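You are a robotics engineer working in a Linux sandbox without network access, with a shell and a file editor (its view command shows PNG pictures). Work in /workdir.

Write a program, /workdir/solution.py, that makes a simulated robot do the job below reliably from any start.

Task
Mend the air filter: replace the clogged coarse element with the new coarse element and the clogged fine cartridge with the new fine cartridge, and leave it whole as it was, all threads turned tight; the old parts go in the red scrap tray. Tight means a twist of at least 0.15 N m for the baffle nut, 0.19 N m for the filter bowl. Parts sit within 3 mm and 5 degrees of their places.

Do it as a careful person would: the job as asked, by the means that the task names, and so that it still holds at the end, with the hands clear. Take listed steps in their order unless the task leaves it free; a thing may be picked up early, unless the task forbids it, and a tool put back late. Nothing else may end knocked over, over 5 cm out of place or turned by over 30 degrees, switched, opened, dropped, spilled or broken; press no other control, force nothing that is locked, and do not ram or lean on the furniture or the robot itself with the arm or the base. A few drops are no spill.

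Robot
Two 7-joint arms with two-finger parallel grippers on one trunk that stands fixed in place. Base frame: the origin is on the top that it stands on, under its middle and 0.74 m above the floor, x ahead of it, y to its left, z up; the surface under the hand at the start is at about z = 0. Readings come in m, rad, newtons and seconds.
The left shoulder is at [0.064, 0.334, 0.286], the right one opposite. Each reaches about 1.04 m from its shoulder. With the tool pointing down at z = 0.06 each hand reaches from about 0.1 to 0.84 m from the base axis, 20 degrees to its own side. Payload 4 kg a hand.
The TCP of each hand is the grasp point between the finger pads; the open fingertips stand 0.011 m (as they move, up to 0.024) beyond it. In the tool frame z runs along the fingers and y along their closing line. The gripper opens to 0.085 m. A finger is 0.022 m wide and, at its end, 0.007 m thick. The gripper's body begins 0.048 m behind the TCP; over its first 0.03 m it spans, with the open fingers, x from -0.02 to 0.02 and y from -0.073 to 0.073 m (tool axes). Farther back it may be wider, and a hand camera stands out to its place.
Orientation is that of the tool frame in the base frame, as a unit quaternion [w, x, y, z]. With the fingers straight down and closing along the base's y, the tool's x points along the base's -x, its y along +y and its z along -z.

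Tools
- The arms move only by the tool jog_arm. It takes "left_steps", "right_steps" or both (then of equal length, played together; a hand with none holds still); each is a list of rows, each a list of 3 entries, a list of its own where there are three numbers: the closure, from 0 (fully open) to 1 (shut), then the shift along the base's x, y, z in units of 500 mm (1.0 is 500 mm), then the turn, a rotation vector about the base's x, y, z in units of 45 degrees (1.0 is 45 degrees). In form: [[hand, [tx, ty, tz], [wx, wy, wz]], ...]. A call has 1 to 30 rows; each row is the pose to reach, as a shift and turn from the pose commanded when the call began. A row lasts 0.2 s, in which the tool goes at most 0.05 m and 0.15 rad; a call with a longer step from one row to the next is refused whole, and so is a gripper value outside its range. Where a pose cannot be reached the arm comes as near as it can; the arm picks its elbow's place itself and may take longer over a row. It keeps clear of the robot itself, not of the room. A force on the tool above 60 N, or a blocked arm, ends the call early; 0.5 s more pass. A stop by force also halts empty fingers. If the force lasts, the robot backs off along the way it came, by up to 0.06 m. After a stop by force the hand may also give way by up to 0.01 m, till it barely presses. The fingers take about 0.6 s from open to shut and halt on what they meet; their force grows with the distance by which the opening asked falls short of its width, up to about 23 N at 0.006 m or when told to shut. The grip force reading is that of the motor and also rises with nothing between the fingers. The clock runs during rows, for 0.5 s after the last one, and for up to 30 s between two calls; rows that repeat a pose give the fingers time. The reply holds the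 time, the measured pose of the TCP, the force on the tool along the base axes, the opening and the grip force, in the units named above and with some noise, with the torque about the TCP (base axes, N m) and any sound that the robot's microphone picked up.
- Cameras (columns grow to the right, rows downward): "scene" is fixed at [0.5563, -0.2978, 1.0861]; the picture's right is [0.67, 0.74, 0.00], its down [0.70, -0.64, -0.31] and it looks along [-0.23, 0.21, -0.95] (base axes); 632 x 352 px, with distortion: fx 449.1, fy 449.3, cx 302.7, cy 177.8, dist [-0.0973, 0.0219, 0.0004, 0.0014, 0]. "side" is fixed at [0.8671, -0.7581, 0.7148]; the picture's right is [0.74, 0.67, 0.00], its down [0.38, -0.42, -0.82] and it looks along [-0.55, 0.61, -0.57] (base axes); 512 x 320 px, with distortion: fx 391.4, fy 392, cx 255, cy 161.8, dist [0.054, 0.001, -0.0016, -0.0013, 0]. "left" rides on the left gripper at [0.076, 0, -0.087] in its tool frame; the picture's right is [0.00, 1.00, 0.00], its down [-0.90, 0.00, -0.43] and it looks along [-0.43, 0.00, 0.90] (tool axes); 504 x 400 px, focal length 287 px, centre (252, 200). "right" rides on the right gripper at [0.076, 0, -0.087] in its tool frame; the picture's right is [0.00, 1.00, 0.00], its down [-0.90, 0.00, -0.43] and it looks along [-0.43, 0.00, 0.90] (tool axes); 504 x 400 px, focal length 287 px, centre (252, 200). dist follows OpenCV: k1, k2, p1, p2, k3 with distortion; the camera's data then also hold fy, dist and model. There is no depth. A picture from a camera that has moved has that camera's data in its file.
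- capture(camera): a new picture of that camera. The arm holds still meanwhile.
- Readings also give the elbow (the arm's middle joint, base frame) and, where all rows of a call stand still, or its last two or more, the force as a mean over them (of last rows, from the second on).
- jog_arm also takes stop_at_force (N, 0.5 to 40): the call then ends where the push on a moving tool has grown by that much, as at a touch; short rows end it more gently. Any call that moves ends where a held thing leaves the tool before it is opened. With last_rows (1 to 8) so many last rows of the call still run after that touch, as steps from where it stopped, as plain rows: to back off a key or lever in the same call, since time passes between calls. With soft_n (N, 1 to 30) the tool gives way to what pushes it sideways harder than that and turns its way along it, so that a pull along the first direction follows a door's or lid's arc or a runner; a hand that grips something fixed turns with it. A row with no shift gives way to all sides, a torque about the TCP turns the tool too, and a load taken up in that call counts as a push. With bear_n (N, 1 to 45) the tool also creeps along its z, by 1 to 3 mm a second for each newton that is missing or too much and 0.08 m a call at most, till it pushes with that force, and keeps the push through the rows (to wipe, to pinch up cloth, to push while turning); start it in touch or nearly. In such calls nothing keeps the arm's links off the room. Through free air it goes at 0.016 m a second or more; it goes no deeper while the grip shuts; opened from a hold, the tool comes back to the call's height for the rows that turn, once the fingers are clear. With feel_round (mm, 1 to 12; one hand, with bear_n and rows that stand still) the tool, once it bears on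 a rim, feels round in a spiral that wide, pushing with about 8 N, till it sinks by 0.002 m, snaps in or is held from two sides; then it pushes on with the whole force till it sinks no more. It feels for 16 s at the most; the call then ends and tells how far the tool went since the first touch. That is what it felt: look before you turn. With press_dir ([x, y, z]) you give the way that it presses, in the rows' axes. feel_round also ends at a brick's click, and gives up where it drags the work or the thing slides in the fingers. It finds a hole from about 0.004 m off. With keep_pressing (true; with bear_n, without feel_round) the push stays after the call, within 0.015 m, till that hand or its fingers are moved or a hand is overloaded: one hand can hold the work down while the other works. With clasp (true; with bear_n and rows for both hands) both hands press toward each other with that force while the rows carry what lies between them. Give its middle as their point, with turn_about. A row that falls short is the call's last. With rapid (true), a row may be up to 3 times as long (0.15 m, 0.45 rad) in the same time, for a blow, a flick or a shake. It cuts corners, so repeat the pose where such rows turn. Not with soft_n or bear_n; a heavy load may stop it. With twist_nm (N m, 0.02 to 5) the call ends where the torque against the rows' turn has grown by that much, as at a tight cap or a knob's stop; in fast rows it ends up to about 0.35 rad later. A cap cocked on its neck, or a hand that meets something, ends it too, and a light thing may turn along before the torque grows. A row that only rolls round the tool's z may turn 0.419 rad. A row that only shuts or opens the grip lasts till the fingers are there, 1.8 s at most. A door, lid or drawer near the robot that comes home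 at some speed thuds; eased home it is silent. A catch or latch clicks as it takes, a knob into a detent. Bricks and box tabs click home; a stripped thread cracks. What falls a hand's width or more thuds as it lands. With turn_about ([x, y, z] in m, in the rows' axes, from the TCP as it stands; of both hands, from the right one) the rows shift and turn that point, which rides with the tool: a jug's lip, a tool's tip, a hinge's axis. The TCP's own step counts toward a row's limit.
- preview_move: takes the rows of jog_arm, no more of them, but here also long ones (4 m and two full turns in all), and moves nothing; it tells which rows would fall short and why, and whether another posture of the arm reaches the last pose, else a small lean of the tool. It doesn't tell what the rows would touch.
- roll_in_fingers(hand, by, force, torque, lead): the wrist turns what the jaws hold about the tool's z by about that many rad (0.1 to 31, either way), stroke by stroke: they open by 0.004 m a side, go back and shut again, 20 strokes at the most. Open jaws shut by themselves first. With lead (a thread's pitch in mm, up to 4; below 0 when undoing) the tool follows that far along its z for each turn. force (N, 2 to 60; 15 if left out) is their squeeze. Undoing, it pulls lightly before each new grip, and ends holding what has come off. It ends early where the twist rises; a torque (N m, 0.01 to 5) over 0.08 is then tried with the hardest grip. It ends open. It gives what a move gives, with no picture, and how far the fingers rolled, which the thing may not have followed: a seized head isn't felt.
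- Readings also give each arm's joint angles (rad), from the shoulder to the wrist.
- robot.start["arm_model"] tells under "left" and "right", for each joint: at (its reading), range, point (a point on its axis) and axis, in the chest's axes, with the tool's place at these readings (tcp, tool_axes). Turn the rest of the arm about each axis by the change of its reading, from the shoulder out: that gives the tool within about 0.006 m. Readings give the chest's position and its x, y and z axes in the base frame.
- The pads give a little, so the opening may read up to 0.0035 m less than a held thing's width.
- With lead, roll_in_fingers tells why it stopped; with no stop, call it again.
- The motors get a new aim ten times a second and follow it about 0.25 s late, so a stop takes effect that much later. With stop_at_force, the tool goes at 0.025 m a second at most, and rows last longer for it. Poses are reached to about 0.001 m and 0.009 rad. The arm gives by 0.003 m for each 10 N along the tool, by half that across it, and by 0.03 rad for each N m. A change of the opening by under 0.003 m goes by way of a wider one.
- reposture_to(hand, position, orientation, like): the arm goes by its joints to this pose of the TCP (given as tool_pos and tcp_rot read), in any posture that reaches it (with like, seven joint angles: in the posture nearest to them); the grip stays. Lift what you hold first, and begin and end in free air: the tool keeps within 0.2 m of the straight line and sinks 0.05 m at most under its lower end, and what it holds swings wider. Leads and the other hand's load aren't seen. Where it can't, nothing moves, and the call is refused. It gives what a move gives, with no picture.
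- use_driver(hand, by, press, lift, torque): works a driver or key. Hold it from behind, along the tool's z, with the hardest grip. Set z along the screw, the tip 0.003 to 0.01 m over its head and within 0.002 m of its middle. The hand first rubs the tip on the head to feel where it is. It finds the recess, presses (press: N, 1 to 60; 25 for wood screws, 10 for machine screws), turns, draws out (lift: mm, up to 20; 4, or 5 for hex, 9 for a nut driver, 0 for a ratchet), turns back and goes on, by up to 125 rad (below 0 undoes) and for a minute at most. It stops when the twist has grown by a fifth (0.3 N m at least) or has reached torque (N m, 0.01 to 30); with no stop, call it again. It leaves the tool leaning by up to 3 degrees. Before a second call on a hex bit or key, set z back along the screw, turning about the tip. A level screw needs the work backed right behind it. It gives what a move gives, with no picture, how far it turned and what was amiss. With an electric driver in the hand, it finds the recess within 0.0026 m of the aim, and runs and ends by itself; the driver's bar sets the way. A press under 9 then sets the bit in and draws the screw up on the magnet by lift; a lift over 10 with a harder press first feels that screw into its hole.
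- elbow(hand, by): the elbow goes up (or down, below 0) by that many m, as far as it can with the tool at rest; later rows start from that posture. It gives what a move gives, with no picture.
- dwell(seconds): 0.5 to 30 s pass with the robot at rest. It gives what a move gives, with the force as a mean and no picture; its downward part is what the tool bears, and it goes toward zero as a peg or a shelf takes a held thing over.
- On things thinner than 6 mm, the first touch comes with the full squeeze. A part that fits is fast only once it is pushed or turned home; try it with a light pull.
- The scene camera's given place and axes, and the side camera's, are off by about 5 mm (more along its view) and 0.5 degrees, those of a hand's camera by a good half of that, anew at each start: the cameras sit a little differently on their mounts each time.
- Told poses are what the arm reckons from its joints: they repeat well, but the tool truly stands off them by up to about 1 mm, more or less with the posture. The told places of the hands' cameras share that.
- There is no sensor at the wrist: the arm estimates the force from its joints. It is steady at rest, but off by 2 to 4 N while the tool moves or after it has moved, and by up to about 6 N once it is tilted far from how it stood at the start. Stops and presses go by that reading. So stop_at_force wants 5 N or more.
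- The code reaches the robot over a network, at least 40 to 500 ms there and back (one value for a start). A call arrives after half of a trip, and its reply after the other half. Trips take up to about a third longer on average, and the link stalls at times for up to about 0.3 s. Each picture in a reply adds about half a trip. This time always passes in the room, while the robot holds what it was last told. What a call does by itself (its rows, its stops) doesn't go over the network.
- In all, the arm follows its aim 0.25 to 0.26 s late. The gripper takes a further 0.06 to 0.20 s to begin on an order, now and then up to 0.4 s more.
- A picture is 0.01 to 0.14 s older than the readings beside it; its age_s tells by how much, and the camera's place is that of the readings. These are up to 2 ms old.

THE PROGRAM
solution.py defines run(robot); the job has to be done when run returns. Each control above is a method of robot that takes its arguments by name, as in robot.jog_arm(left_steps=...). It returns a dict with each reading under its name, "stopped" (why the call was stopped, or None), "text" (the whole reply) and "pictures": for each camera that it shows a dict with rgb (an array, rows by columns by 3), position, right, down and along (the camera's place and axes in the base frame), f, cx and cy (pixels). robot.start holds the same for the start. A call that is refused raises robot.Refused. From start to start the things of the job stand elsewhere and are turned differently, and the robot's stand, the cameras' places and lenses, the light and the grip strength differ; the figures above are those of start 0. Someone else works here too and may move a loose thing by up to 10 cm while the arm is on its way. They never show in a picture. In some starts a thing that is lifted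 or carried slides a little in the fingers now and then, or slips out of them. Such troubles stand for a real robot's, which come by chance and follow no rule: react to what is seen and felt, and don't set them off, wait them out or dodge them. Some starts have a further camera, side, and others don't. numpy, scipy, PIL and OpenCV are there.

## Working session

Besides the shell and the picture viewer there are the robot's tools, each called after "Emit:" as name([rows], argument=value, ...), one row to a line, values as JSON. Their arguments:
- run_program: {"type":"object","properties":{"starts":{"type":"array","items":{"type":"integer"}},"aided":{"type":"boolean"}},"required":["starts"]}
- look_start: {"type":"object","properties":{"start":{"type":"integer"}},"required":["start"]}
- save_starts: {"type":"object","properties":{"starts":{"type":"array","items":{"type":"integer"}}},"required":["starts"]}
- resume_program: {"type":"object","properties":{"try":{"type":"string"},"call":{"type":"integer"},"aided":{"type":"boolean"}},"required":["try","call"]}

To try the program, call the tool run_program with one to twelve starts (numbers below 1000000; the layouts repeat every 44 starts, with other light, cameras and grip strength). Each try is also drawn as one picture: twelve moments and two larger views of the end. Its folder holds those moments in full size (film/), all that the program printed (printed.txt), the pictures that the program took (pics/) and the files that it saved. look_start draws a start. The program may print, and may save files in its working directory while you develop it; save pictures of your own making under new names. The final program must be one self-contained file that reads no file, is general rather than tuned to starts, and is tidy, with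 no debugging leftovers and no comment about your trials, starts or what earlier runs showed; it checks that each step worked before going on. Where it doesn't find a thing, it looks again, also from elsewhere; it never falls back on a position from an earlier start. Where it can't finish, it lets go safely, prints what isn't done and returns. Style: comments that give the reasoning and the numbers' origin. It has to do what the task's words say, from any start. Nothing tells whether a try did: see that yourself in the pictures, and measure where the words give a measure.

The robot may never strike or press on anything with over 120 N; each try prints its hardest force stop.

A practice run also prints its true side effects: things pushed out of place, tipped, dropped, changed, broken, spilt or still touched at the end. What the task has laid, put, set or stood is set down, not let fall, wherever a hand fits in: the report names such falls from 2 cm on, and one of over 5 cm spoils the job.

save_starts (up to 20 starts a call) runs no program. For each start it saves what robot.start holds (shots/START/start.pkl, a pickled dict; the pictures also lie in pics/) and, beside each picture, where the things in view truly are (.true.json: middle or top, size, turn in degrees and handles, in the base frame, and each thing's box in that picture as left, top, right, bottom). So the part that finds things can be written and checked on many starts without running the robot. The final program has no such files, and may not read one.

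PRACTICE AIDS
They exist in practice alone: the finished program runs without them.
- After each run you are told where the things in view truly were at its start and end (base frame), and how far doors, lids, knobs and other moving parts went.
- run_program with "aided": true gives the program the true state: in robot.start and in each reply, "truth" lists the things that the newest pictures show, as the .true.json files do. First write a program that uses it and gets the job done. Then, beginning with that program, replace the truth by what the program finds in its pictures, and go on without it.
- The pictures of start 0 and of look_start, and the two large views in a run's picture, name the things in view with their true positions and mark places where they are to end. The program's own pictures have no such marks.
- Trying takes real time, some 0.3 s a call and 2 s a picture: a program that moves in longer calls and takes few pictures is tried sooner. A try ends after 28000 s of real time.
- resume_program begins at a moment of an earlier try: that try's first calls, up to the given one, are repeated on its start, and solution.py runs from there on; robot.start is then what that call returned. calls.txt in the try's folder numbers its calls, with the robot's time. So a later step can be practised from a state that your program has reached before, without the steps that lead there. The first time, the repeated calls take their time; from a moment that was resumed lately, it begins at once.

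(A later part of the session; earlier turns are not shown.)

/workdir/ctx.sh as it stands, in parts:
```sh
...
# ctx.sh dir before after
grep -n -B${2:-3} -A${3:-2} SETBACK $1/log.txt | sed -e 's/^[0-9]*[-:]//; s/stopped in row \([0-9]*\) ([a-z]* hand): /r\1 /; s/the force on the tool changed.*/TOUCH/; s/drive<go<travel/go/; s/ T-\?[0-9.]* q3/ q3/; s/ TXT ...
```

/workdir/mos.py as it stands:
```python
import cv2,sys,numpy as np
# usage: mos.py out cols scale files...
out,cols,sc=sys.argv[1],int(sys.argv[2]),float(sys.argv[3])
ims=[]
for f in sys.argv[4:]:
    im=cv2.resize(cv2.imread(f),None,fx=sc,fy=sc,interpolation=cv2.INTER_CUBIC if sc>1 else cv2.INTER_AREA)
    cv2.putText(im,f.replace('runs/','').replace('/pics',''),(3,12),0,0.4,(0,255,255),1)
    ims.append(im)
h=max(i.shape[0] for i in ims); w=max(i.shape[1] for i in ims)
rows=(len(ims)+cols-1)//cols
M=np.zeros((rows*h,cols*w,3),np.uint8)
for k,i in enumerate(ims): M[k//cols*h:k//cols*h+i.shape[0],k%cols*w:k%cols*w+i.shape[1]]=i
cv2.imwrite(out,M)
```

```bash
cd /workdir && awk '/^117 /,0' runs/030_start32/log.txt | cut -c1-150 | grep -v "capture {" | awk 'NR<=400' | sed -e 's/drive<go<//' -e 's/F(.*T[-0-9.]*//' | head -230
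```

```text
117  339.9 probe<rise<recover<recover l p(0.1918 -0.1055 0.2099) y2.70 tl0.008 o0.0506  q3 0.08 q7 -0.80 n1
   SPOT new element False False False err False
   SPOT new element False False False err False
   SPOT new element False False False err False
121  342.6 travel<visit l p(0.2703 -0.1775 0.2998) y3.01 tl0.004 o0.0506  q3 0.16 q7 -0.98 n4
   SPOT new element False False False err False
123  346.7 travel<visit l p(0.4300 0.1766 0.3000) y-2.48 tl0.002 o0.0506  q3 0.46 q7 -0.93 n11
   SPOT new element False False False err False
   SPOT new element True [0.4947 0.3076 0.017 ] [0. 0. 1.] err [325.7 360.6  -8. ]
126  355.4 travel<visit l:repo p(0.3532 0.1661 0.1603) y-0.00 tl0.497 o0.0506  q3 -0.07 q7 1.28
127  356.3 glide<travel l p(0.3532 0.1658 0.1599) y0.00 tl0.505 o0.0506  q3 -0.06 q7 1.24 n1
   SPOT new element False False False err False
   SPOT new element False False False err False
   SPOT new element False False False err False
130  359.8 make_way<travel l p(0.1110 0.1369 0.3400) y0.24 tl0.004 o0.0506  q3 -0.17 q7 1.68 n10
131  365.4 travel<visit r:repo p(0.1718 -0.3858 0.3068) y0.31 tl0.272 o0.0851  q3 0.04 q7 -2.33
132  367.6 travel<visit r:repo p(0.3306 -0.3299 0.2999) y1.05 tl0.000 o0.0851  q3 -0.02 q7 -2.09
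133  368.4 glide<travel r p(0.3297 -0.3310 0.2999) y1.04 tl0.000 o0.0851  q3 -0.02 q7 -2.09 n1
   SPOT new element False False False err False
135  371.3 travel<visit r p(0.4293 -0.1778 0.3006) y1.44 tl0.003 o0.0851  q3 -0.21 q7 -2.14 n5
   SPOT new element False False False err False
   SPOT new element False False False err False
   SPOT new element False False False err False
139  376.1 travel<visit r p(0.2510 -0.5210 0.3001) y1.31 tl0.002 o0.0851  q3 0.30 q7 -1.07 n11
   SPOT new element False False False err False
141  381.6 make_way<travel r p(-0.2080 -0.6267 0.3430) y-0.72 tl0.010 o0.0851  q3 1.14 q7 -1.22 n21
142  382.4 make_way<travel r p(-0.2374 -0.6263 0.3389) y-0.81 tl0.004 o0.0851  q3 1.15 q7 -1.22 n1
143  385.2 travel<visit l p(-0.1306 0.1393 0.3001) y-0.26 tl0.003 o0.0506  q3 -0.89 q7 1.17 n10
   SPOT new element False False False err False
   SPOT new element False False False err False
   SPOT new element False False False err False
147  388.3 travel<visit r:repo p(-0.0937 -0.5964 0.3738) y-0.08 tl0.257 o0.0851  q3 0.78 q7 -0.92
148  393.1 travel<visit r:repo p(0.2505 -0.3390 0.3134) y-2.80 tl0.285 o0.0851  q3 0.09 q7 0.43
149  396.5 travel<visit r:repo p(0.4296 -0.1774 0.3003) y-1.70 tl0.004 o0.0851  q3 -0.02 q7 1.05
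150  397.3 glide<travel r p(0.4294 -0.1772 0.3004) y-1.70 tl0.006 o0.0851  q3 -0.02 q7 1.04 n1
   SPOT new element False False False err False
152  402.8 travel<visit r p(0.3176 -0.5503 0.3039) y2.50 tl0.004 o0.0851  q3 0.56 q7 0.13 n21
153  407.6 travel<visit r p(-0.0058 -0.6008 0.3002) y0.42 tl0.008 o0.0851  q3 1.03 q7 -1.06 n21
154  408.9 travel<visit r p(-0.0435 -0.5788 0.2994) y0.13 tl0.006 o0.0851  q3 1.02 q7 -1.27 n3
   SPOT new element False False False err False
   SPOT new element False False False err False
   SPOT new element False False False err False
158  413.2 travel<visit r:repo p(0.3297 -0.3300 0.2997) y2.10 tl0.004 o0.0851  q3 0.04 q7 -1.05
159  414.1 glide<travel r p(0.3299 -0.3305 0.2999) y2.09 tl0.004 o0.0851  q3 0.05 q7 -1.04 n1
   SPOT new element False False False err False
161  417.6 travel<visit r p(0.6104 -0.3300 0.2996) y-3.14 tl0.006 o0.0851  q3 -0.11 q7 -0.04 n11
   SPOT new element False False False err False
   SPOT new element False False False err False
   SPOT new element False False False err False
165  423.2 travel<visit r p(0.3424 -0.0477 0.3007) y-1.31 tl0.009 o0.0851  q3 -0.62 q7 0.87 n20
   SPOT new element False False False err False
167  429.3 make_way<travel r:repo p(0.0594 -0.6308 0.3396) y-3.11 tl0.002 o0.0851  q3 0.32 q7 1.59
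168  430.1 glide<make_way r p(0.0606 -0.6298 0.3407) y-3.12 tl0.002 o0.0851  q3 0.31 q7 1.58 n1
169  432.0 travel<visit l:repo p(-0.0078 0.1171 0.3382) y-0.06 tl0.192 o0.0506  q3 -0.52 q7 1.45
170  435.2 travel<visit l:repo p(0.5684 0.1202 0.2996) y0.65 tl0.003 o0.0506  q3 -0.03 q7 2.09
171  436.0 glide<travel l p(0.5677 0.1184 0.3005) y0.65 tl0.004 o0.0506  q3 -0.04 q7 2.08 n1
SETBACK the new element is nowhere to be seen
RECOVER
   SPOT new element False False False err False
   SPOT new element True [0.4961 0.2602 0.013 ] [0.02 1.   0.  ] err [327.1 313.2 -12. ]
174  439.5 travel<visit l p(0.2948 0.2598 0.1599) y0.79 tl0.502 o0.0506  q3 0.07 q7 0.82 n10
175  440.4 glide<travel l p(0.2974 0.2601 0.1599) y0.79 tl0.500 o0.0506  q3 0.08 q7 0.83 n1
176  441.2 glide<travel l p(0.2957 0.2602 0.1609) y0.78 tl0.501 o0.0506  q3 0.08 q7 0.83 n1
   SPOT new element False False False err False
   SPOT new element False False False err False
   SPOT new element False False False err False
179  444.9 travel<visit l p(0.2123 -0.0398 0.3007) y-0.13 tl0.002 o0.0506  q3 -0.24 q7 2.04 n11
   SPOT new element True [0.5252 0.2805 0.013 ] [ 0.04 -1.    0.  ] err [356.2 333.5 -12. ]
181  450.4 travel<visit l p(0.4034 0.2203 0.1789) y1.96 tl0.002 o0.0506  q3 0.37 q7 1.03 n21
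182  451.9 travel<visit l p(0.4051 0.2807 0.1597) y2.36 tl0.000 o0.0506  q3 0.46 q7 0.85 n4
   SPOT new element False False False err False
   SPOT new element False False False err False
184  455.5 make_way<travel l:repo p(0.3594 0.3303 0.3406) y1.55 tl0.007 o0.0506  q3 0.19 q7 1.59
185  456.3 glide<make_way l p(0.3602 0.3294 0.3394) y1.55 tl0.006 o0.0506  q3 0.19 q7 1.59 n1
186  461.2 travel<visit r p(0.3346 -0.3068 0.3066) y-1.05 tl0.006 o0.0851  q3 -0.44 q7 2.05 n21
187  462.6 travel<visit r p(0.3094 -0.2260 0.3002) y-0.65 tl0.004 o0.0851  q3 -0.57 q7 2.15 n4
   SPOT new element False False False err False
   SPOT new element True [0.4952 0.322  0.013 ] [ 0.02 -1.    0.  ] err [326.2 375.  -12. ]
190  470.4 make_way<travel r:repo p(-0.1106 -0.4196 0.3338) y1.80 tl0.260 o0.0851  q3 0.09 q7 1.31
191  472.5 make_way<travel r:repo p(-0.3464 -0.4384 0.3399) y1.85 tl0.004 o0.0851  q3 0.04 q7 1.61
192  473.4 glide<make_way r p(-0.3454 -0.4397 0.3400) y1.86 tl0.004 o0.0851  q3 0.04 q7 1.61 n1
193  476.0 travel<visit l p(0.2958 0.3218 0.2502) y0.78 tl0.503 o0.0506  q3 -0.20 q7 1.39 n10
   SPOT new element True [0.5217 0.3278 0.013 ] [-0.06  1.    0.  ] err [352.7 380.8 -12. ]
SETBACK no hand can get at the new element
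RECOVER
   SPOT new element False False False err False
   SPOT new element False False False err False
   SPOT new element False False False err False
198  479.5 travel<visit l p(0.4301 0.1767 0.2991) y0.65 tl0.006 o0.0506  q3 -0.07 q7 2.08 n6
   SPOT new element False False False err False
200  482.7 travel<visit l p(0.6102 0.3294 0.2999) y1.04 tl0.004 o0.0506  q3 0.10 q7 2.14 n7
   SPOT new element False False False err False
   SPOT new element False False False err False
   SPOT new element False False False err False
204  488.2 travel<visit l p(0.2128 -0.0398 0.3000) y-0.13 tl0.003 o0.0506  q3 -0.39 q7 2.00 n16
   SPOT new element True [0.5261 0.2807 0.013 ] [ 0.04 -1.    0.  ] err [357.1 333.7 -12. ]
206  494.5 travel<visit l p(0.3850 0.0833 0.2085) y1.96 tl0.019 o0.0506  q3 0.16 q7 0.62 n21
207  497.5 travel<visit l p(0.4413 0.1962 0.1603) y-3.14 tl0.004 o0.0506  q3 0.47 q7 -0.09 n12
   SPOT new element False False False err False
   SPOT new element False False False err False
209  501.6 make_way<travel l:repo p(0.3596 0.3298 0.3402) y-3.14 tl0.002 o0.0506  q3 0.10 q7 0.00
210  502.5 glide<make_way l p(0.3595 0.3298 0.3397) y-3.14 tl0.003 o0.0506  q3 0.10 q7 0.00 n1
211  508.1 travel<visit r p(0.2792 -0.4670 0.3357) y-3.06 tl0.167 o0.0851  q3 -0.93 q7 0.60 n21
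212  510.8 travel<visit r p(0.6096 -0.3306 0.2998) y3.14 tl0.007 o0.0851  q3 -0.84 q7 -0.33 n10
   SPOT new element False False False err False
   SPOT new element True [0.4933 0.3107 0.017 ] [0. 0. 1.] err [324.3 363.7  -8. ]
215  513.4 make_way<travel r:repo p(0.6097 -0.3304 0.3290) y3.14 tl0.003 o0.0851  q3 -0.79 q7 -0.28
216  518.0 make_way<travel r:repo p(0.0595 -0.6296 0.4399) y-0.03 tl0.000 o0.0851  q3 0.14 q7 -1.60
217  518.8 glide<make_way r p(0.0597 -0.6299 0.4399) y-0.03 tl0.000 o0.0851  q3 0.14 q7 -1.60 n1
218  523.7 travel<visit l p(0.3821 0.3288 0.1793) y1.13 tl0.508 o0.0506  q3 -0.27 q7 0.86 n21
219  524.9 travel<visit l p(0.3738 0.3112 0.1600) y0.79 tl0.499 o0.0506  q3 -0.31 q7 0.98 n3
   SPOT new element False False False err False
   SPOT new element False False False err False
   SPOT new element False False False err False
222  530.6 travel<visit l p(0.5679 0.1194 0.2997) y2.75 tl0.004 o0.0506  q3 -0.13 q7 -0.05 n21
   SPOT new element False False False err False
224  536.0 travel<visit r p(0.3322 -0.3491 0.3059) y2.00 tl0.007 o0.0851  q3 -0.68 q7 -1.00 n21
225  536.9 travel<visit r p(0.3299 -0.3305 0.3000) y2.10 tl0.008 o0.0851  q3 -0.70 q7 -0.97 n1
   SPOT new element False False False err False
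   SPOT new element False False False err False
   SPOT new element False False False err False
229  541.4 make_way<travel r:repo p(0.0449 -0.4704 0.3073) y0.29 tl0.205 o0.0851  q3 -0.03 q7 -1.17
230  544.5 make_way<travel r:repo p(-0.3041 -0.5393 0.3395) y-1.08 tl0.004 o0.0851  q3 0.09 q7 -1.57
231  545.3 glide<make_way r p(-0.3035 -0.5405 0.3405) y-1.08 tl0.008 o0.0851  q3 0.09 q7 -1.58 n1
232  550.2 travel<visit l p(0.0146 0.1875 0.3084) y0.68 tl0.249 o0.0506  q3 -0.69 q7 0.80 n21
233  553.0 travel<visit l p(-0.1312 0.1395 0.3006) y-0.26 tl0.004 o0.0506  q3 -0.96 q7 1.18 n10
   SPOT new element False False False err False
235  555.3 travel<visit l:repo p(0.0004 0.1144 0.3379) y-0.03 tl0.195 o0.0506  q3 -0.56 q7 1.45
236  559.1 travel<visit l:repo p(0.6097 0.3309 0.2998) y1.04 tl0.002 o0.0506  q3 -0.03 q7 2.09
237  560.0 glide<travel l p(0.6098 0.3290 0.3006) y1.05 tl0.002 o0.0506  q3 -0.03 q7 2.08 n1
   SPOT new element False False False err False
   SPOT new element False False False err False
   SPOT new element False False False err False
241  562.7 travel<visit l p(0.5680 0.1186 0.2998) y0.66 tl0.009 o0.0506  q3 -0.17 q7 2.03 n6
   SPOT new element False False False err False
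243  568.2 travel<visit r p(0.2539 -0.3697 0.3164) y0.60 tl0.258 o0.0851  q3 -0.97 q7 -2.25 n21
244  571.4 travel<visit r p(0.4297 -0.1785 0.3000) y1.44 tl0.004 o0.0851  q3 -1.16 q7 -2.52 n9
245  572.4 glide<travel r p(0.4296 -0.1768 0.3007) y1.44 tl0.006 o0.0851  q3 -1.16 q7 -2.52 n1
   SPOT new element True [ 0.2756 -0.1858  0.013 ] [ 1.   -0.08  0.  ] err [ 106.6 -132.8  -12. ]
247  581.6 travel<visit r:repo p(0.2354 -0.1869 0.1604) y-2.36 tl0.003 o0.0851  q3 -0.17 q7 0.08
248  582.5 glide<travel r p(0.2356 -0.1853 0.1589) y-2.36 tl0.004 o0.0851  q3 -0.16 q7 0.10 n1
   SPOT new element False False False err False
   SPOT new element False False False err False
   SPOT new element False False False err False
   SPOT new element False False False err False
252  589.0 travel<visit r p(0.1637 -0.5781 0.2996) y1.97 tl0.003 o0.0851  q3 0.70 q7 -0.10 n20
253  589.9 glide<travel r p(0.1635 -0.5797 0.2997) y1.97 tl0.003 o0.0851  q3 0.71 q7 -0.09 n1
   SPOT new element False False False err False
255  594.0 travel<visit r:repo p(0.6103 -0.3302 0.2996) y2.10 tl0.002 o0.0851  q3 -0.01 q7 -1.05
256  594.8 glide<travel r p(0.6105 -0.3299 0.3006) y2.10 tl0.003 o0.0851  q3 -0.01 q7 -1.05 n1
SETBACK the new element is nowhere to be seen
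RECOVER
   SPOT new element False False False err False
   SPOT new element True [0.4932 0.3107 0.017 ] [0. 0. 1.] err [324.2 363.7  -8. ]
259  600.5 make_way<travel r p(0.0820 -0.6410 0.4373) y0.06 tl0.007 o0.0851  q3 0.66 q7 -1.58 n21
260  601.4 make_way<travel r p(0.0598 -0.6296 0.4398) y-0.04 tl0.007 o0.0851  q3 0.68 q7 -1.64 n1
261  605.0 travel<visit l p(0.3525 0.1683 0.1605) y0.00 tl0.501 o0.0506  q3 -0.09 q7 1.26 n11
   SPOT new element False False False err False
   SPOT new element False False False err False
   SPOT new element False False False err False
264  611.3 travel<visit l p(0.4567 0.3298 0.2888) y2.02 tl0.062 o0.0506  q3 0.28 q7 1.13 n21
265  612.1 travel<visit l p(0.4591 0.3295 0.2999) y2.10 tl0.000 o0.0506  q3 0.29 q7 1.12 n1
   SPOT new element False False False err False
267  616.2 travel<visit l p(0.4492 -0.0583 0.3004) y1.31 tl0.000 o0.0506  q3 -0.02 q7 1.04 n11
   SPOT new element False False False err False
   SPOT new element False False False err False
   SPOT new element False False False err False
271  620.0 make_way<travel l p(0.4660 0.2226 0.4408) y1.29 tl0.002 o0.0506  q3 0.06 q7 1.62 n9
272  620.8 glide<make_way l p(0.4655 0.2199 0.4394) y1.28 tl0.002 o0.0506  q3 0.06 q7 1.61 n1
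273  622.4 glide<make_way l p(0.4651 0.2210 0.4398) y1.28 tl0.002 o0.0506  q3 0.06 q7 1.61 n1
274  625.5 travel<visit r:repo p(0.3306 -0.3296 0.3003) y1.05 tl0.004 o0.0851  q3 -0.13 q7 -2.08
275  626.3 glide<travel r p(0.3298 -0.3308 0.2999) y1.04 tl0.006 o0.0851  q3 -0.13 q7 -2.08 n1
   SPOT new element False False False err False
277  631.9 make_way<travel r p(-0.2377 -0.5682 0.3402) y-0.91 tl0.038 o0.0851  q3 1.25 q7 -1.22 n21
278  632.9 make_way<travel r p(-0.3046 -0.5404 0.3392) y-1.08 tl0.007 o0.0851  q3 1.24 q7 -1.18 n2
279  634.9 travel<visit l p(0.6098 0.3300 0.2993) y1.05 tl0.006 o0.0506  q3 0.04 q7 2.11 n7
   SPOT new element False False False err False
   SPOT new element False False False err False
   SPOT new element False False False err False
283  640.5 travel<visit r:repo p(0.2371 -0.4053 0.3227) y1.80 tl0.245 o0.0851  q3 0.06 q7 -0.83
284  643.5 travel<visit r:repo p(0.6107 -0.3304 0.2996) y2.09 tl0.003 o0.0851  q3 -0.02 q7 -1.05
285  644.3 glide<travel r p(0.6099 -0.3292 0.3006) y2.10 tl0.002 o0.0851  q3 -0.02 q7 -1.05 n1
   SPOT new element False False False err False
287  649.6 make_way<travel r p(0.0815 -0.6415 0.4367) y0.06 tl0.007 o0.0851  q3 0.66 q7 -1.57 n21
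288  650.4 make_way<travel r p(0.0598 -0.6296 0.4399) y-0.03 tl0.010 o0.0851  q3 0.67 q7 -1.63 n1
289  655.0 travel<visit l p(0.0596 0.0606 0.2996) y0.52 tl0.006 o0.0506  q3 -0.51 q7 1.11 n19
   SPOT new element True [0.5451 0.2847 0.013 ] [-0. -1.  0.] err [376.1 337.7 -12. ]
291  659.0 travel<visit l:repo p(0.4251 0.2848 0.1595) y2.36 tl0.004 o0.0506  q3 0.01 q7 0.68
292  659.8 glide<travel l p(0.4252 0.2845 0.1603) y2.36 tl0.003 o0.0506  q3 0.01 q7 0.67 n1
   SPOT new element False False False err False
   SPOT new element False False False err False
   SPOT new element True [0.4987 0.2515 0.013 ] [-0.69  0.73  0.  ] err [329.7 304.5 -12. ]
295  664.9 travel<visit l p(0.2990 0.2510 0.1599) y0.79 tl0.505 o0.0506  q3 -0.29 q7 0.75 n17
   SPOT new element False False False err False
   SPOT new element False False False err False
   SPOT new element False False False err False
298  668.4 travel<visit r:repo p(0.2517 -0.5204 0.3000) y1.31 tl0.004 o0.0851  q3 0.03 q7 -1.04
299  669.2 glide<travel r p(0.2507 -0.5213 0.2999) y1.31 tl0.004 o0.0851  q3 0.03 q7 -1.05 n1
   SPOT new element False False False err False
301  674.7 make_way<travel r p(-0.2108 -0.6354 0.3415) y-0.72 tl0.002 o0.0851  q3 0.85 q7 -1.33 n21
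302  675.5 make_way<travel r p(-0.2377 -0.6266 0.3396) y-0.82 tl0.004 o0.0851  q3 0.88 q7 -1.34 n1
303  680.5 travel<visit l p(0.5676 0.1201 0.2995) y2.74 tl0.006 o0.0506  q3 0.01 q7 0.01 n21
   SPOT new element True [ 0.1483 -0.0615  0.013 ] [-0.66 -0.75  0.  ] err [-20.7  -8.5 -12. ]
305  684.3 travel<visit l p(0.2325 0.0236 0.1608) y1.57 tl0.004 o0.0506  q3 -0.34 q7 0.36 n12
   SPOT new element True [ 0.1668 -0.0553  0.022 ] [0. 0. 1.] err [-2.2 -2.3 -3. ]
307  686.9 travel<approach l p(0.1665 -0.0557 0.1352) y2.10 tl0.002 o0.0506  q3 -0.21 q7 -0.38 n6
   SPOT new element True [ 0.1683 -0.052   0.018 ] [-0.48  0.88  0.  ] err [-0.7  1.  -7. ]
309  688.8 open<approach<fetch<fit r p(-0.2370 -0.6269 0.3397) y-0.82 tl0.002 o0.0480  q3 0.88 q7 -1.34 n1
310  692.1 make_way<travel l p(0.2530 0.2786 0.3409) y2.89 tl0.008 o0.0506  q3 0.20 q7 -0.10 n12
311  694.2 travel<approach r:repo p(-0.1006 -0.5899 0.3807) y-0.17 tl0.210 o0.0480  q3 0.53 q7 -1.04
312  703.2 travel<approach r:repo p(0.1663 -0.0482 0.1647) y-1.08 tl0.602 o0.0480  q3 -0.02 q7 0.37
313  704.3 travel<approach r:repo p(0.1668 -0.0485 0.1348) y-1.08 tl0.605 o0.0480  q3 -0.03 q7 0.34
314  705.1 glide<travel r p(0.1664 -0.0480 0.1349) y-1.07 tl0.593 o0.0480  q3 -0.03 q7 0.35 n1
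   SPOT new element True [ 0.1721 -0.0528  0.022 ] [0. 0. 1.] err [ 3.1  0.2 -3. ]
316  710.9 make_way<travel r p(0.1654 -0.6162 0.3135) y-2.87 tl0.081 o0.0483  q3 0.84 q7 1.51 n21
317  712.1 make_way<travel r p(0.0591 -0.6296 0.3404) y-3.12 tl0.010 o0.0480  q3 0.97 q7 1.53 n3
318  715.3 travel<approach l p(0.1723 -0.0527 0.1347) y2.09 tl0.002 o0.0506  q3 -0.21 q7 -0.36 n12
   SPOT new element True [ 0.1623 -0.0528  0.018 ] [-0.15 -0.99  0.  ] err [-6.7  0.2 -7. ]
320  721.9 make_way<travel l p(0.4495 0.5463 0.2991) y-2.52 tl0.024 o0.0506  q3 0.41 q7 0.00 n21
321  725.7 make_way<travel l p(-0.0485 0.7343 0.4400) y-1.31 tl0.004 o0.0506  q3 0.91 q7 0.24 n16
322  727.3 glide<make_way l p(-0.0489 0.7366 0.4397) y-1.31 tl0.002 o0.0506  q3 0.91 q7 0.25 n1
323  732.8 travel<approach r:repo p(0.1656 -0.0354 0.1349) y-1.73 tl0.799 o0.0480  q3 0.00 q7 0.08
324  733.6 glide<travel r p(0.1650 -0.0363 0.1346) y-1.73 tl0.799 o0.0480  q3 0.00 q7 0.08 n1
325  738.4 probe<descend<grasp<fetch r p(0.1646 -0.0361 0.0331) y-1.73 tl0.801 o0.0483  q3 -0.01 q7 0.06 n3
326  740.1 shut<grasp<fetch<fit r p(0.1646 -0.0360 0.0329) y-1.72 tl0.798 o0.0253  q3 -0.01 q7 0.06 n1
327  741.3 glide<grasp<fetch<fit r p(0.1646 -0.0358 0.0928) y-1.72 tl0.799 o0.0253  q3 -0.02 q7 0.07 n3
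328  747.1 travel<set_down r p(0.3178 0.1487 0.0948) y-0.51 tl0.754 o0.0253  q3 -0.70 q7 1.84 n21
329  747.9 travel<set_down r p(0.3324 0.1543 0.0986) y-0.39 tl0.771 o0.0253  q3 -0.74 q7 1.93 n1
330  748.7 glide<travel r p(0.3345 0.1542 0.0991) y-0.39 tl0.770 o0.0253  q3 -0.74 q7 1.93 n1
332  751.5 travel<set_down r:repo p(0.3338 0.1544 0.0989) y-0.40 tl0.772 o0.0253  q3 -0.05 q7 2.29
```

```bash
cd /workdir && awk '/^332 /,0' runs/030_start32/log.txt | cut -c1-150 | grep -v "capture {" | sed -e 's/drive<go<//' -e 's/F(.*T[-0-9.]*//' | head -70; cat pic.py; python pic.py runs/030_start32 118 119 122 124 136 180
```

```text
332  751.5 travel<set_down r:repo p(0.3338 0.1544 0.0989) y-0.40 tl0.772 o0.0253  q3 -0.05 q7 2.29
333  752.4 glide<travel r p(0.3339 0.1543 0.0990) y-0.40 tl0.772 o0.0253  q3 -0.05 q7 2.29 n1
334  756.2 probe<lower<touch_down<set_down r p(0.3338 0.1546 0.0296) y-0.40 tl0.772 o0.0253 OP stopped in row 4 
335  757.3 open<let_go<touch_down<set_down r p(0.3338 0.1546 0.0295) y-0.40 tl0.772 o0.0422  q3 -0.07 q7 2.35 n1
336  758.4 glide<let_go<touch_down<set_down r p(0.3335 0.1538 0.0998) y-0.38 tl0.769 o0.0422  q3 -0.09 q7 2.28 n2
337  764.2 make_way<travel r p(0.4661 -0.4382 0.4399) y-1.81 tl0.006 o0.0422  q3 0.54 q7 1.74 n21
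338  770.4 travel<approach l:repo p(0.3197 0.1604 0.1349) y-3.14 tl0.000 o0.0506  q3 -0.03 q7 -0.59
339  771.2 glide<travel l p(0.3199 0.1605 0.1348) y-3.14 tl0.000 o0.0506  q3 -0.03 q7 -0.59 n1
   SPOT new element True [0.3273 0.1571 0.013 ] [ 0.92 -0.38  0.  ] err [-0.7  0.1  0. ]
341  773.8 open<approach<fetch<fit r p(0.4661 -0.4383 0.4399) y-1.81 tl0.006 o0.0483  q3 0.54 q7 1.74 n1
342  776.5 make_way<travel l p(0.4803 0.3304 0.3406) y-3.14 tl0.003 o0.0506  q3 0.12 q7 0.03 n9
343  779.1 travel<approach r:repo p(0.3381 0.1525 0.1646) y-0.39 tl0.798 o0.0483  q3 -0.06 q7 2.22
344  780.1 travel<approach r:repo p(0.3382 0.1524 0.1349) y-0.39 tl0.801 o0.0483  q3 0.01 q7 2.28
345  781.0 glide<travel r p(0.3390 0.1527 0.1351) y-0.39 tl0.800 o0.0483  q3 0.01 q7 2.28 n1
   SPOT new element True [0.3323 0.1586 0.013 ] [-0.92  0.38  0.  ] err [4.3 1.6 0. ]
347  782.8 travel<approach r p(0.3438 0.1537 0.1347) y-0.39 tl0.800 o0.0483  q3 0.01 q7 2.27 n1
348  787.8 probe<descend<grasp<fetch r p(0.3440 0.1533 0.0276) y-0.39 tl0.800 o0.0483  q3 -0.01 q7 2.38 n3
349  789.0 shut<grasp<fetch<fit r p(0.3440 0.1533 0.0277) y-0.39 tl0.800 o0.0256  q3 -0.01 q7 2.38 n1
350  790.6 glide<grasp<fetch<fit r p(0.3433 0.1542 0.0882) y-0.39 tl0.798 o0.0256  q3 0.01 q7 2.33 n4
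351  793.1 make_way<travel l p(0.2602 0.3300 0.4401) y-3.14 tl0.002 o0.0506  q3 0.09 q7 -0.04 n7
352  798.1 travel<set_down r p(0.2003 0.0539 0.0791) y-1.35 tl0.812 o0.0256  q3 0.60 q7 0.70 n21
353  799.1 travel<set_down r p(0.2003 0.0753 0.0951) y-1.57 tl0.770 o0.0256  q3 0.66 q7 0.54 n2
355  802.0 travel<set_down r:repo p(0.2006 0.0750 0.0946) y-1.57 tl0.772 o0.0256  q3 -0.01 q7 0.19
356  802.9 glide<travel r p(0.1996 0.0742 0.0955) y-1.57 tl0.771 o0.0256  q3 -0.01 q7 0.18 n1
357  806.5 probe<lower<touch_down<set_down r p(0.1996 0.0740 0.0329) y-1.57 tl0.772 o0.0256 OP stopped in row 4
358  807.6 probe<lower<touch_down<set_down r p(0.1997 0.0742 0.0329) y-1.57 tl0.772 o0.0256 OP stopped in row 1
359  808.7 open<let_go<touch_down<set_down r p(0.1997 0.0742 0.0328) y-1.57 tl0.772 o0.0413  q3 -0.02 q7 0.17 n1
360  809.7 glide<let_go<touch_down<set_down r p(0.1995 0.0745 0.0951) y-1.57 tl0.768 o0.0413  q3 -0.02 q7 0.18 n2
SETBACK the left arm has no free way to [0.2  0.06 0.14]
RECOVER
361  818.5 probe<rise<recover<recover cpu2 r p(0.1989 0.0745 0.1851) y-1.57 tl0.770 o0.0413  q3 1.18 q7 0.83 n3
SETBACK the left arm has no free way to [0.2  0.06 0.14]
RECOVER
362  821.7 probe<rise<recover<recover cpu2 r p(0.1993 0.0741 0.1978) y-1.57 tl0.770 o0.0413  : row 1 (row 1: t
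SETBACK the right hand fell short of [0.2   0.074 0.21 ]
SETBACK the left arm has no free way to [0.2  0.06 0.14]
RECOVER
363  824.5 probe<rise<recover<recover cpu2 r p(0.1993 0.0743 0.1989) y-1.57 tl0.770 o0.0413  : row 1 (row 1: 
SETBACK the right hand fell short of [0.199 0.074 0.21 ]
SETBACK the left arm has no free way to [0.2  0.06 0.14]
STEP withdraw []
RECOVER
364  827.3 probe<rise<recover<recover cpu2 r p(0.1993 0.0742 0.1988) y-1.57 tl0.770 o0.0413  : row 1 (row 1: t
SETBACK the right hand fell short of [0.199 0.074 0.21 ]
365  830.5 move_high<withdraw r:repo p(0.0626 0.0688 0.3536) y-1.54 tl0.247 o0.0413  q3 0.22 q7 0.12
366  832.6 move_high<withdraw r:repo p(0.1996 0.0744 0.3001) y-1.57 tl0.004 o0.0413  q3 0.01 q7 0.34
367  833.4 glide<move_high r p(0.1990 0.0737 0.3000) y-1.57 tl0.004 o0.0413  q3 0.01 q7 0.34 n1
import glob,re,sys,os
def pics(d):
    calls=[int(l.split()[0]) for l in open(d+'/calls.txt') if l.rstrip().endswith('capture')]
    fs=[f for f in sorted(glob.glob(d+'/pics/*.png'),key=lambda f:int(os.path.basename(f).split('_')[0])) if not os.path.basename(f).startswith('000')]
    return calls,fs
if __name__=='__main__':
    c,f=pics(sys.argv[1]); print(len(c),len(f))
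    if len(sys.argv)>2:
        m=dict(zip(c,f)); os.system('python mos.py v/m.png 3 0.9 '+' '.join(m[int(k)] for k in sys.argv[2:]))
102 102
```

View /workdir/v/m.png

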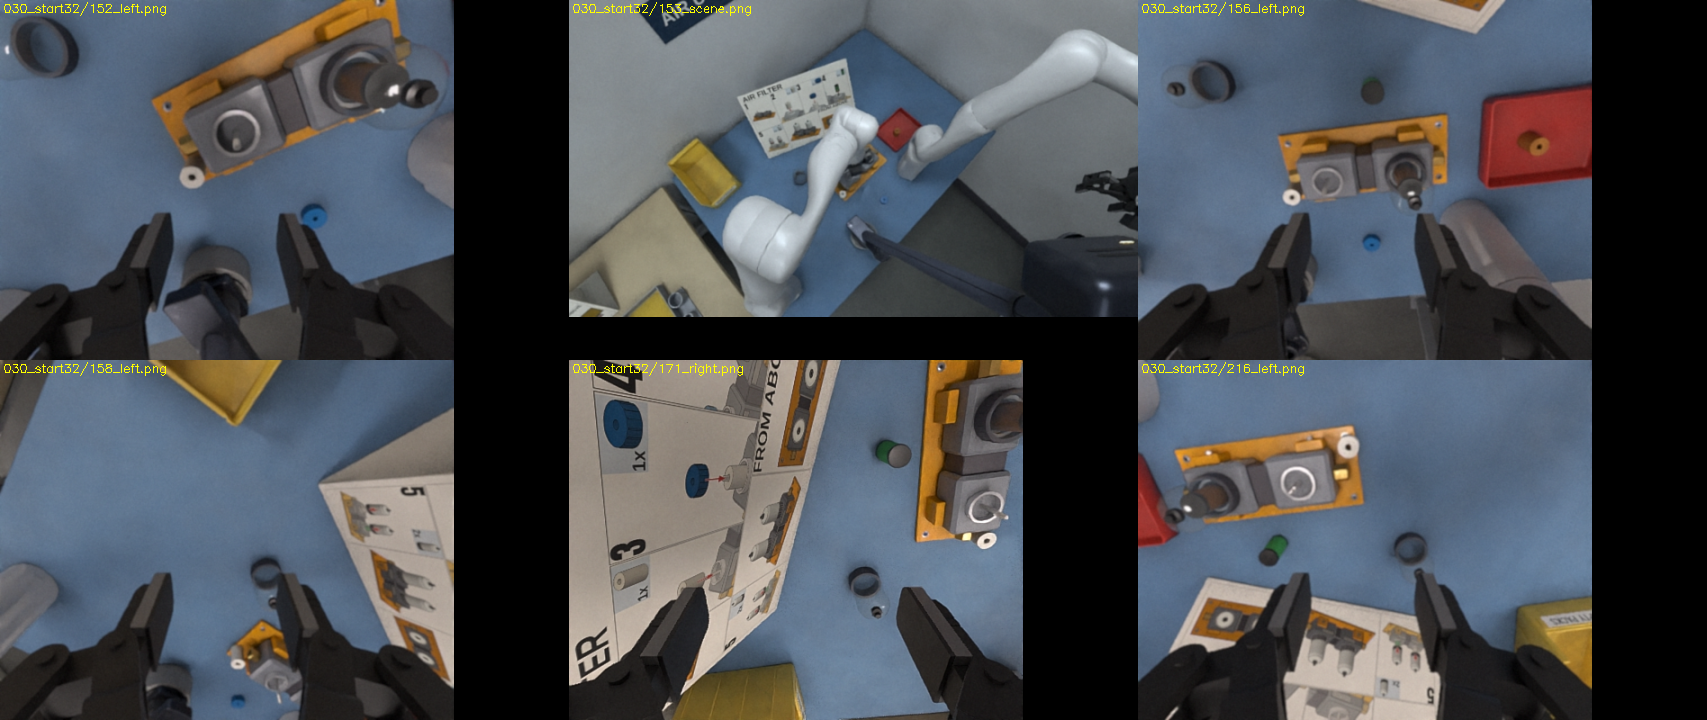

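```bash
cd /workdir && cat src/b_vision.py
```

```text
# -------------------------------------------------------------------------------------- vision

def ramp(value, zero, one):
    return np.clip((value - zero) / (one - zero), 0, 1)


class View:
    """A picture, sorted into colours, with the camera that took it."""

    def __init__(self, picture):
        self.position = np.array(picture["position"], float)
        self.axes = np.array([picture[name] for name in ("right", "down", "along")], float)
        self.focal = np.array([picture["f"], picture.get("fy", picture["f"])])
        self.centre = np.array([picture["cx"], picture["cy"]])
        self.lens = np.array(picture.get("dist", np.zeros(5)), float)
        self.logs = np.log(cv2.GaussianBlur(picture["rgb"].astype(np.float32), (0, 0), 0.7) + 4)
        self.sight = np.full(self.logs.shape[:2], 9, np.float32)    # how far till the robot hides it

        # The bench's blue paint is the reference for white and for brightness. Against grey it
        # has 0.26 less red and 0.23 more blue than green, in logarithms.
        red, green, blue = np.moveaxis(self.logs, 2, 0)
        red, blue = red - green, blue - green
        bluest = np.percentile((blue - red)[::4, ::4], 90)
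        paint = (blue - red > np.clip(bluest - 0.12, 0.15, 0.28)) & (blue > 0.03) & (green > 3.6)
        if paint.sum() > 500:
            red = red - np.median(red[paint]) - 0.26
            blue = blue - np.median(blue[paint]) + 0.23
        light = green - np.median(green[paint] if paint.sum() > 500 else green)
        # Shadows and sheen come and go, so light and dark are judged against what is around.
        size = 2 * int(0.018 * self.focal[0] / max(self.position[2], 0.15)) + 1
        around = cv2.medianBlur(np.clip(128 + 64 * light[::2, ::2], 0, 255).astype(np.uint8), size)
        relief = light - (cv2.resize(around, light.shape[::-1]).astype(np.float32) - 128) / 64
        cool = blue - red
        grey = ramp(np.hypot(red, blue + 0.04), 0.26, 0.16)
        dull = ramp(np.hypot(red + 0.1, blue - 0.12), 0.4, 0.27)
        self.colours = {
            "bench": ramp(cool, 0.2, 0.36) * ramp(blue, 0.02, 0.1) * ramp(light, -1.1, -0.8),
            "orange": ramp(blue, -0.1, -0.5) * ramp(red + blue, -0.05, -0.3) * ramp(red, -0.1, 0),
            "red": ramp(red, 0.1, 0.45) * ramp(red + blue, -0.1, 0.1),
            "paper": grey * ramp(light, -0.1, 0.15),
            "white": grey * ramp(light, -0.45, -0.15),
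            "green": ramp(red, -0.12, -0.35) * ramp(blue, 0.02, -0.15),
            "brown": ramp(cool, -0.1, -0.4) * ramp(cool, -1.5, -1.2) * ramp(red + blue, 0.35, 0.15),
            "blue": np.maximum(ramp(cool, 0.6, 0.85) * ramp(blue, 0.15, 0.3),
                               ramp(relief, 0.15, 0.3) * ramp(cool, 0.4, 0.5)),
            "dark": np.maximum(ramp(relief, -0.12, -0.4) * dull, grey * ramp(light, 0.1, -0.15)),
        }
        self.light = light

    @property
    def open(self):
        """1 where nothing is in the way at any distance, else 0."""
        return (self.sight > 8).astype(np.float32)

    def project(self, points):
        local = (points - self.position) @ self.axes.T
        flat = local[..., :2] / np.maximum(local[..., 2:], 0.01)
        x, y = flat[..., 0], flat[..., 1]
        k1, k2, p1, p2, k3 = self.lens
        r2 = np.minimum(x * x + y * y, 2.0)     # the lens model holds only inside the picture
        gain = 1 + r2 * (k1 + r2 * (k2 + r2 * k3))
        bent = np.stack([x * gain + 2 * p1 * x * y + p2 * (r2 + 2 * x * x),
                         y * gain + 2 * p2 * x * y + p1 * (r2 + 2 * y * y)], axis=-1)
        return bent * self.focal + self.centre

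    def ground(self, pixels, height=0.0):
        """Where the rays through these pixels meet a level plane."""
        flat = (np.reshape(pixels, (-1, 1, 2)) - self.centre) / self.focal
        flat = cv2.undistortPoints(flat, np.eye(3), self.lens)[:, 0]
        rays = np.column_stack([flat, np.ones(len(flat))]) @ self.axes
        reach = (height - self.position[2]) / np.minimum(rays[:, 2:], -0.05)
        return self.position + rays * reach

    def read(self, image, points):
        """An image's values at points in space; zero outside of the picture."""
        pixels = np.clip(self.project(points), -9, 9999).astype(np.float32)
        flat = pixels.reshape(-1, pixels.shape[-2], 2)
        values = np.vstack([cv2.remap(image, flat[k:k + 30000], None, cv2.INTER_LINEAR)
                            for k in range(0, len(flat), 30000)])
        return values.reshape(pixels.shape[:-1] + image.shape[2:])

    def sees(self, points):
        return self.read(self.sight, points) > np.abs((points - self.position) @ self.axes[2])

    def any_of(self, colours):
        return np.max([self.colours[name] for name in colours], axis=0)

    def share(self, colour, points):
        """The share of the points that are seen to have this colour."""
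        return self.read(self.colours[colour] * self.open, points).mean(axis=-1)

    def shows(self, part):
        """Whether most of a part would be in sight, if it were where it is thought to be."""
        rim = outline(self, part.foot[None], part.axis[None], part.kind.shape[:1], 0)
        return self.sees(rim).mean() > 0.75

    def misses(self, part):
        """Whether a part's place is in sight, and the part is plainly not there."""
        inside = outline(self, part.foot[None], part.axis[None], part.kind.shape[:1], -0.004)
        return self.shows(part) and self.read(self.any_of(part.colours), inside).mean() < 0.1

    def hide_robot(self, centres, radii):
        """Marks what these balls cover. The robot is grey and black, so colours stay in view."""
        depths = (centres - self.position) @ self.axes[2]
        pixels = self.project(centres)
        for k in np.argsort(-depths):
            if depths[k] > radii[k] and np.abs(pixels[k]).max() < 3000:
                size = int(self.focal[0] * radii[k] / depths[k]) + 2
                cv2.circle(self.sight, tuple(map(int, pixels[k])), size, float(depths[k]), -1)
        vivid = self.any_of(("bench", "orange", "red", "green"))
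        self.sight[(vivid > 0.9) & (self.light > -0.9)] = 9

    def hide_hull(self, corners):
        pixels = np.clip(self.project(corners), -3000, 3000).astype(np.int32)
        cv2.fillConvexPoly(self.sight, cv2.convexHull(pixels), 0)

    def blobs(self, colour, height, least, most, gap=1):
        """Middles of the patches of a colour whose areas, at that height, lie between two sizes."""
        mask = (self.colours[colour] * self.open > 0.5).astype(np.uint8)
        mask = cv2.morphologyEx(mask, cv2.MORPH_CLOSE, np.ones((gap, gap), np.uint8))
        _, _, stats, pixels = cv2.connectedComponentsWithStats(mask)
        if len(pixels) < 2:
            return np.zeros((0, 3))
        points = self.ground(pixels[1:], height)
        scale = (points - self.position) @ self.axes[2] / self.focal[0]
        areas = stats[1:, cv2.CC_STAT_AREA] * scale ** 2
        return points[(areas > least) & (areas < most)]


def best_pose(score, seeds, reach):
    """The best pose (x, y, yaw) within reach of any seed, with its score."""
    around = np.arange(-reach, reach + 0.005, 0.012)
    offsets = grid(around, around, np.arange(0, np.pi, np.pi / 18))
    results = [(0.0, None)]
    for seed in seeds:
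        poses = offsets + at_height(seed, 0)
        results += [climb(score, pose, (0.006, 0.006, 0.08), 5)
                    for pose in poses[np.argsort(-score(poses))[:3]]]
    return max(results, key=lambda result: result[0])


def plate_score(view, bands):
    """Scores poses by an orange rim with the bench just outside and grey housings inside."""
    inner, outer = (np.vstack([rectangle(*(PLATE[:2] + side * band), PLATE[2]) for band in bands])
                    for side in (-1, 1))
    housings = rectangle(0.07, 0.022, HOUSING_TOP, 6)
    contrast = (view.colours["orange"] - view.colours["bench"]) * view.open
    return lambda poses: (view.read(contrast, placed(poses, inner)).mean(axis=-1)
                          - view.read(contrast, placed(poses, outer)).mean(axis=-1)
                          - view.share("orange", placed(poses, housings))) / 2


def fit_plate(view, pose):
    """The plate's pose as this view has it, from a rough one. None if too little of it shows."""
    around = np.arange(-0.024, 0.025, 0.008)
    poses = pose + grid(around, around, [0])
    rough = poses[np.argmax(plate_score(view, (0.006, 0.014))(poses))]
    pixel = np.linalg.norm(at_height(pose, 0) - view.position) / view.focal[0]
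    score, pose = climb(plate_score(view, (1.5 * pixel, 3 * pixel)), rough, (0.004, 0.004, 0.03), 5)
    shown = view.sees(placed(pose, rectangle(*PLATE))).mean()
    return pose if shown > 0.35 and score > 0.35 * shown else None


def nut_vote(view, plate):
    """Above zero if the blue nut shows on the plate's first filter, below zero on its second."""
    top = grid(*[np.linspace(-0.011, 0.011, 5)] * 2, [NUT.seat + NUT.height])
    first, second = (placed(plate, top + [side * STATION_OFFSET, 0, 0]) for side in (-1, 1))
    cool = np.clip(view.logs[..., 2] - view.logs[..., 0], 0, 1)
    shown = view.sees(first) & view.sees(second)
    return ((view.read(cool, first) - view.read(cool, second)) * shown).mean()


def find_plate(views):
    """The plate's pose, with its x pointing from the coarse filter to the fine one."""
    found = [best_pose(plate_score(view, (0.006, 0.014)), view.blobs("orange", 0, 0.002, 0.04, 5),
                       0.072) for view in views]
    score, pose = max(found, key=lambda result: result[0])
    if score < 0.45:
        return None
    fits = [(view, fit_plate(view, pose)) for view in views]
    vote = sum(nut_vote(view, fit) for view, fit in fits if fit is not None)
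    return pose + [0, 0, np.pi * (vote < 0)] if abs(vote) > 0.15 else None


def find_box(view, colour, size, seeds):
    """The score and pose of an open box of one colour, such as the tray."""
    rim, foot = (rectangle(*(size[:2] - 0.007), height) for height in (size[2], 0.005))
    outside = [rectangle(*(size[:2] + 0.006), height) for height in (size[2], 0)]
    inside = np.vstack([rim, foot[::2], rectangle(*size[:2] / 2, size[2], 4)])

    def score(poses):
        # Where a wall's outside shows, the colour reaches past the rim but not past the foot.
        spill = np.minimum(*(view.read(view.colours[colour], placed(poses, ring)) for ring in outside))
        return (view.share(colour, placed(poses, inside)) - spill.mean(axis=-1)
                - view.share("bench", placed(poses, np.vstack([rim, foot]))))

    return best_pose(score, seeds, 0.6 * size[:2].max())


def leaflet_face(across, up):
    """Points on the leaflet's face, from the middle of its lower edge; 1 is its rim."""
    return grid(across, up)[:, [0, 1, 1]] * LEAFLET


def find_leaflet(views, plate):
    """The leaflet is a sheet that hides the bench, with bench before and beside it."""
    face = leaflet_face(np.linspace(-0.96, 0.96, 12), np.linspace(0.03, 0.97, 8))
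    rim = np.vstack([leaflet_face(np.linspace(-0.96, 0.96, 16), [0.03]),
                     leaflet_face((-0.96, 0.96), np.linspace(0.03, 0.97, 8))])
    beside = np.vstack([grid(np.linspace(-0.2, 0.2, 16), [-0.01], [0]),
                        leaflet_face((-1.05, 1.05), np.linspace(0.03, 0.97, 8))])

    def score(poses):
        return sum(view.share("paper", placed(poses, np.vstack([face, rim])))
                   - 3 * view.share("bench", placed(poses, np.vstack([face, rim])))
                   + view.share("bench", placed(poses, beside)) for view in views)

    # It stands beside the filter and faces it, so that whoever works there can read it.
    offsets = grid(np.arange(-0.3, 0.31, 0.03), np.arange(0.06, 0.42, 0.03),
                   np.arange(-0.6, 0.61, 0.15))
    poses = np.column_stack([placed(plate, offsets * [1, 1, 0])[0, :, :2], offsets[:, 2] + plate[2]])
    found = [climb(score, pose, (0.015, 0.015, 0.07)) for pose in poses[np.argsort(-score(poses))[:5]]]
    score, pose = max(found, key=lambda result: result[0])
    return pose if score > 0.6 else None


def bench_points(view):
    """Points of the bench's top that a picture shows. Specks and the dark blue sign are left out."""
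    mask = (view.colours["bench"] * view.open > 0.9) & (view.light > -0.45)
    mask = cv2.morphologyEx(mask.astype(np.uint8), cv2.MORPH_OPEN, np.ones((11, 11), np.uint8))
    pixels = 3 * np.argwhere(mask[::3, ::3])[:, ::-1]
    return view.ground(pixels) if len(pixels) else np.zeros((0, 3))


def outline(view, anchors, axes, shape, grow):
    """Points round the silhouettes of cylinders that are grown (or shrunk) all round."""
    eye = unit(view.position - anchors)
    side = unit(np.cross(axes, eye))
    front = np.cross(side, axes)
    facing = np.sign((axes * eye).sum(axis=1))[:, None]
    points = []
    for radius, low, high in shape:
        # The camera's side of a cylinder is outlined by its far end, the other side by its near end.
        count = 2 * int(radius / 0.0013)
        angles = np.r_[(np.arange(count) + 0.5) * TURN / count, 0, 0, 0, np.pi, np.pi, np.pi]
        ends = np.r_[-np.sign(np.sin(angles[:count])), -0.6, 0, 0.6, -0.6, 0, 0.6] * facing
        along = (low + high) / 2 + ends * ((high - low) / 2 + grow)
        ring = np.cos(angles)[:, None] * side[:, None] + np.sin(angles)[:, None] * front[:, None]
        points.append(anchors[:, None] + along[..., None] * axes[:, None] + (radius + grow) * ring)
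    return np.concatenate(points, axis=1)


def find_part(view, part, seeds):
    """Yields the best standing and lying fit (score, foot, axis) at each seed on what carries it."""
    kind = part.kind
    anchor = np.mean(kind.shape[0][1:])
    shape = [(radius, low - anchor, high - anchor) for radius, low, high in kind.shape]
    layers = np.dstack([view.logs, view.any_of(part.colours)])
    ground = view.any_of(("bench", "red", "orange"))
    foreign = view.any_of({"green", "brown", "red", "paper", "blue"} - set(part.colours))
    foreign = np.maximum(foreign - layers[..., 3], 0)

    def pose_of(poses, level, lying):
        axes = spin(poses[:, 2])[:, :, 0] if lying else np.tile(UP, (len(poses), 1))
        height = level + (kind.radius if lying else anchor)
        return np.column_stack([poses[:, :2], np.full(len(poses), height)]), axes

    def score(poses, level, lying, band):
        # Its own colours just inside of the outline and not outside, and a sharp change across it.
        inner, outer = (outline(view, *pose_of(poses, level, lying), shape, grow)
                        for grow in (-band, band))
        change = view.read(layers, inner) - view.read(layers, outer)
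        evidence = 0.4 * change[..., 3] + 0.6 * np.tanh(np.linalg.norm(change[..., :3], axis=-1) / 0.35)
        return np.where(view.sees(outer), evidence, 0.3).mean(axis=1)   # hidden is weak evidence

    def likeness(middle, axis, band):
        # It must have no other thing's colour, and be on something that a part can rest on.
        inner, outer = (outline(view, middle[None], axis[None], shape[:1], grow)
                        for grow in (-band, 2 * band))
        value = (ramp(view.read(foreign, inner).mean(), 0.5, 0.1)
                 * ramp(view.read(ground, outer).mean(), 0.1, 0.6))
        if kind is CARTRIDGE:       # their caps are all alike, so a side that shows has to fit
            eye = unit(view.position - middle)
            side = (middle + np.linspace(-0.015, 0.015, 9)[:, None] * axis
                    + kind.radius * unit(eye - (eye @ axis) * axis))
            value *= max(ramp(view.share(part.colours[0], side), 0, 0.25),
                         ramp(abs(eye @ axis), 0.95, 0.98))
        return value

    for seed, lying in itertools.product(seeds, (False, True)):
        band = max(0.0012, 1.4 * np.linalg.norm(seed - view.position) / view.focal[0])
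        around, headings = np.linspace(-0.018, 0.018, 10), np.arange(72 if lying else 1) * TURN / 72
        poses = grid(around, around, headings[:36:3]) + at_height(seed, 0)
        # A bowl's plug is easily missed at first, so a second round tries all headings again.
        for _ in range(1 + lying):
            rough = poses[np.argmax(score(poses, seed[2], lying, max(band, 0.0022)))]
            value, pose = climb(lambda poses: score(poses, seed[2], lying, band), rough,
                                (0.002, 0.002, 0.08 * lying), 3)
            poses = pose + grid([0], [0], headings)
        (middle,), (axis,) = pose_of(pose[None], seed[2], lying)
        yield value * likeness(middle, axis, band), middle - anchor * axis, axis


def find_plug(view, centre):
    """A filter's axis, from the black drain plug on its bowl. None if that does not show near centre."""
    def score(points):
        feet = np.column_stack([points, np.full(len(points), BOWL.seat)])
        inner, outer = (view.read(view.light, outline(view, feet, 0 * feet + UP, BOWL.shape[1:], grow))
                        for grow in (-0.0012, 0.0012))
        return np.tanh((outer - inner) / 0.3).mean(axis=1)

    around = np.arange(-0.03, 0.031, 0.0015)
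    points = centre[:2] + grid(around, around)
    value, point = climb(score, points[np.argmax(score(points))], (0.001, 0.001), 2)
    return at_height(point, 0) if value > 0.7 else None


def find_foot(view, part):
    """1 if a cartridge's bore is at its supposed foot, -1 if not, 0 if neither end shows well."""
    facing = part.axis @ unit(view.position - part.middle)
    end = part.middle + np.sign(facing) * part.axis * part.kind.height / 2
    ring = spin(np.arange(16) * TURN / 16)[:, :, 0] @ frame_along(part.axis).T
    middle, rim = (end + np.vstack([radius * ring for radius in radii])
                   for radii in ((0.001, 0.003), (0.0085, 0.0105)))
    if abs(facing) < 0.4 or np.linalg.norm(view.position - end) > 0.36 or not view.sees(rim).all():
        return 0
    # The bore is darker than the cap by 0.5 to 1.4 in logarithms; a closed cap varies by 0.2.
    bore = np.median(view.read(view.light, rim)) - np.median(view.read(view.light, middle)) > 0.35
    return 1 if bore == (facing < 0) else -1


def part_seeds(view, part, level):
    """Patches that have the part's colour and are not too large or too small for it."""
    radius, low, high = part.kind.shape[0]
    area = 2 * radius * (high - low) + np.pi * radius ** 2
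    height = (low + high) / 2
    return view.blobs(part.colours[0], level + height, 0.03 * area, 2.5 * area, 3) - height * UP
```

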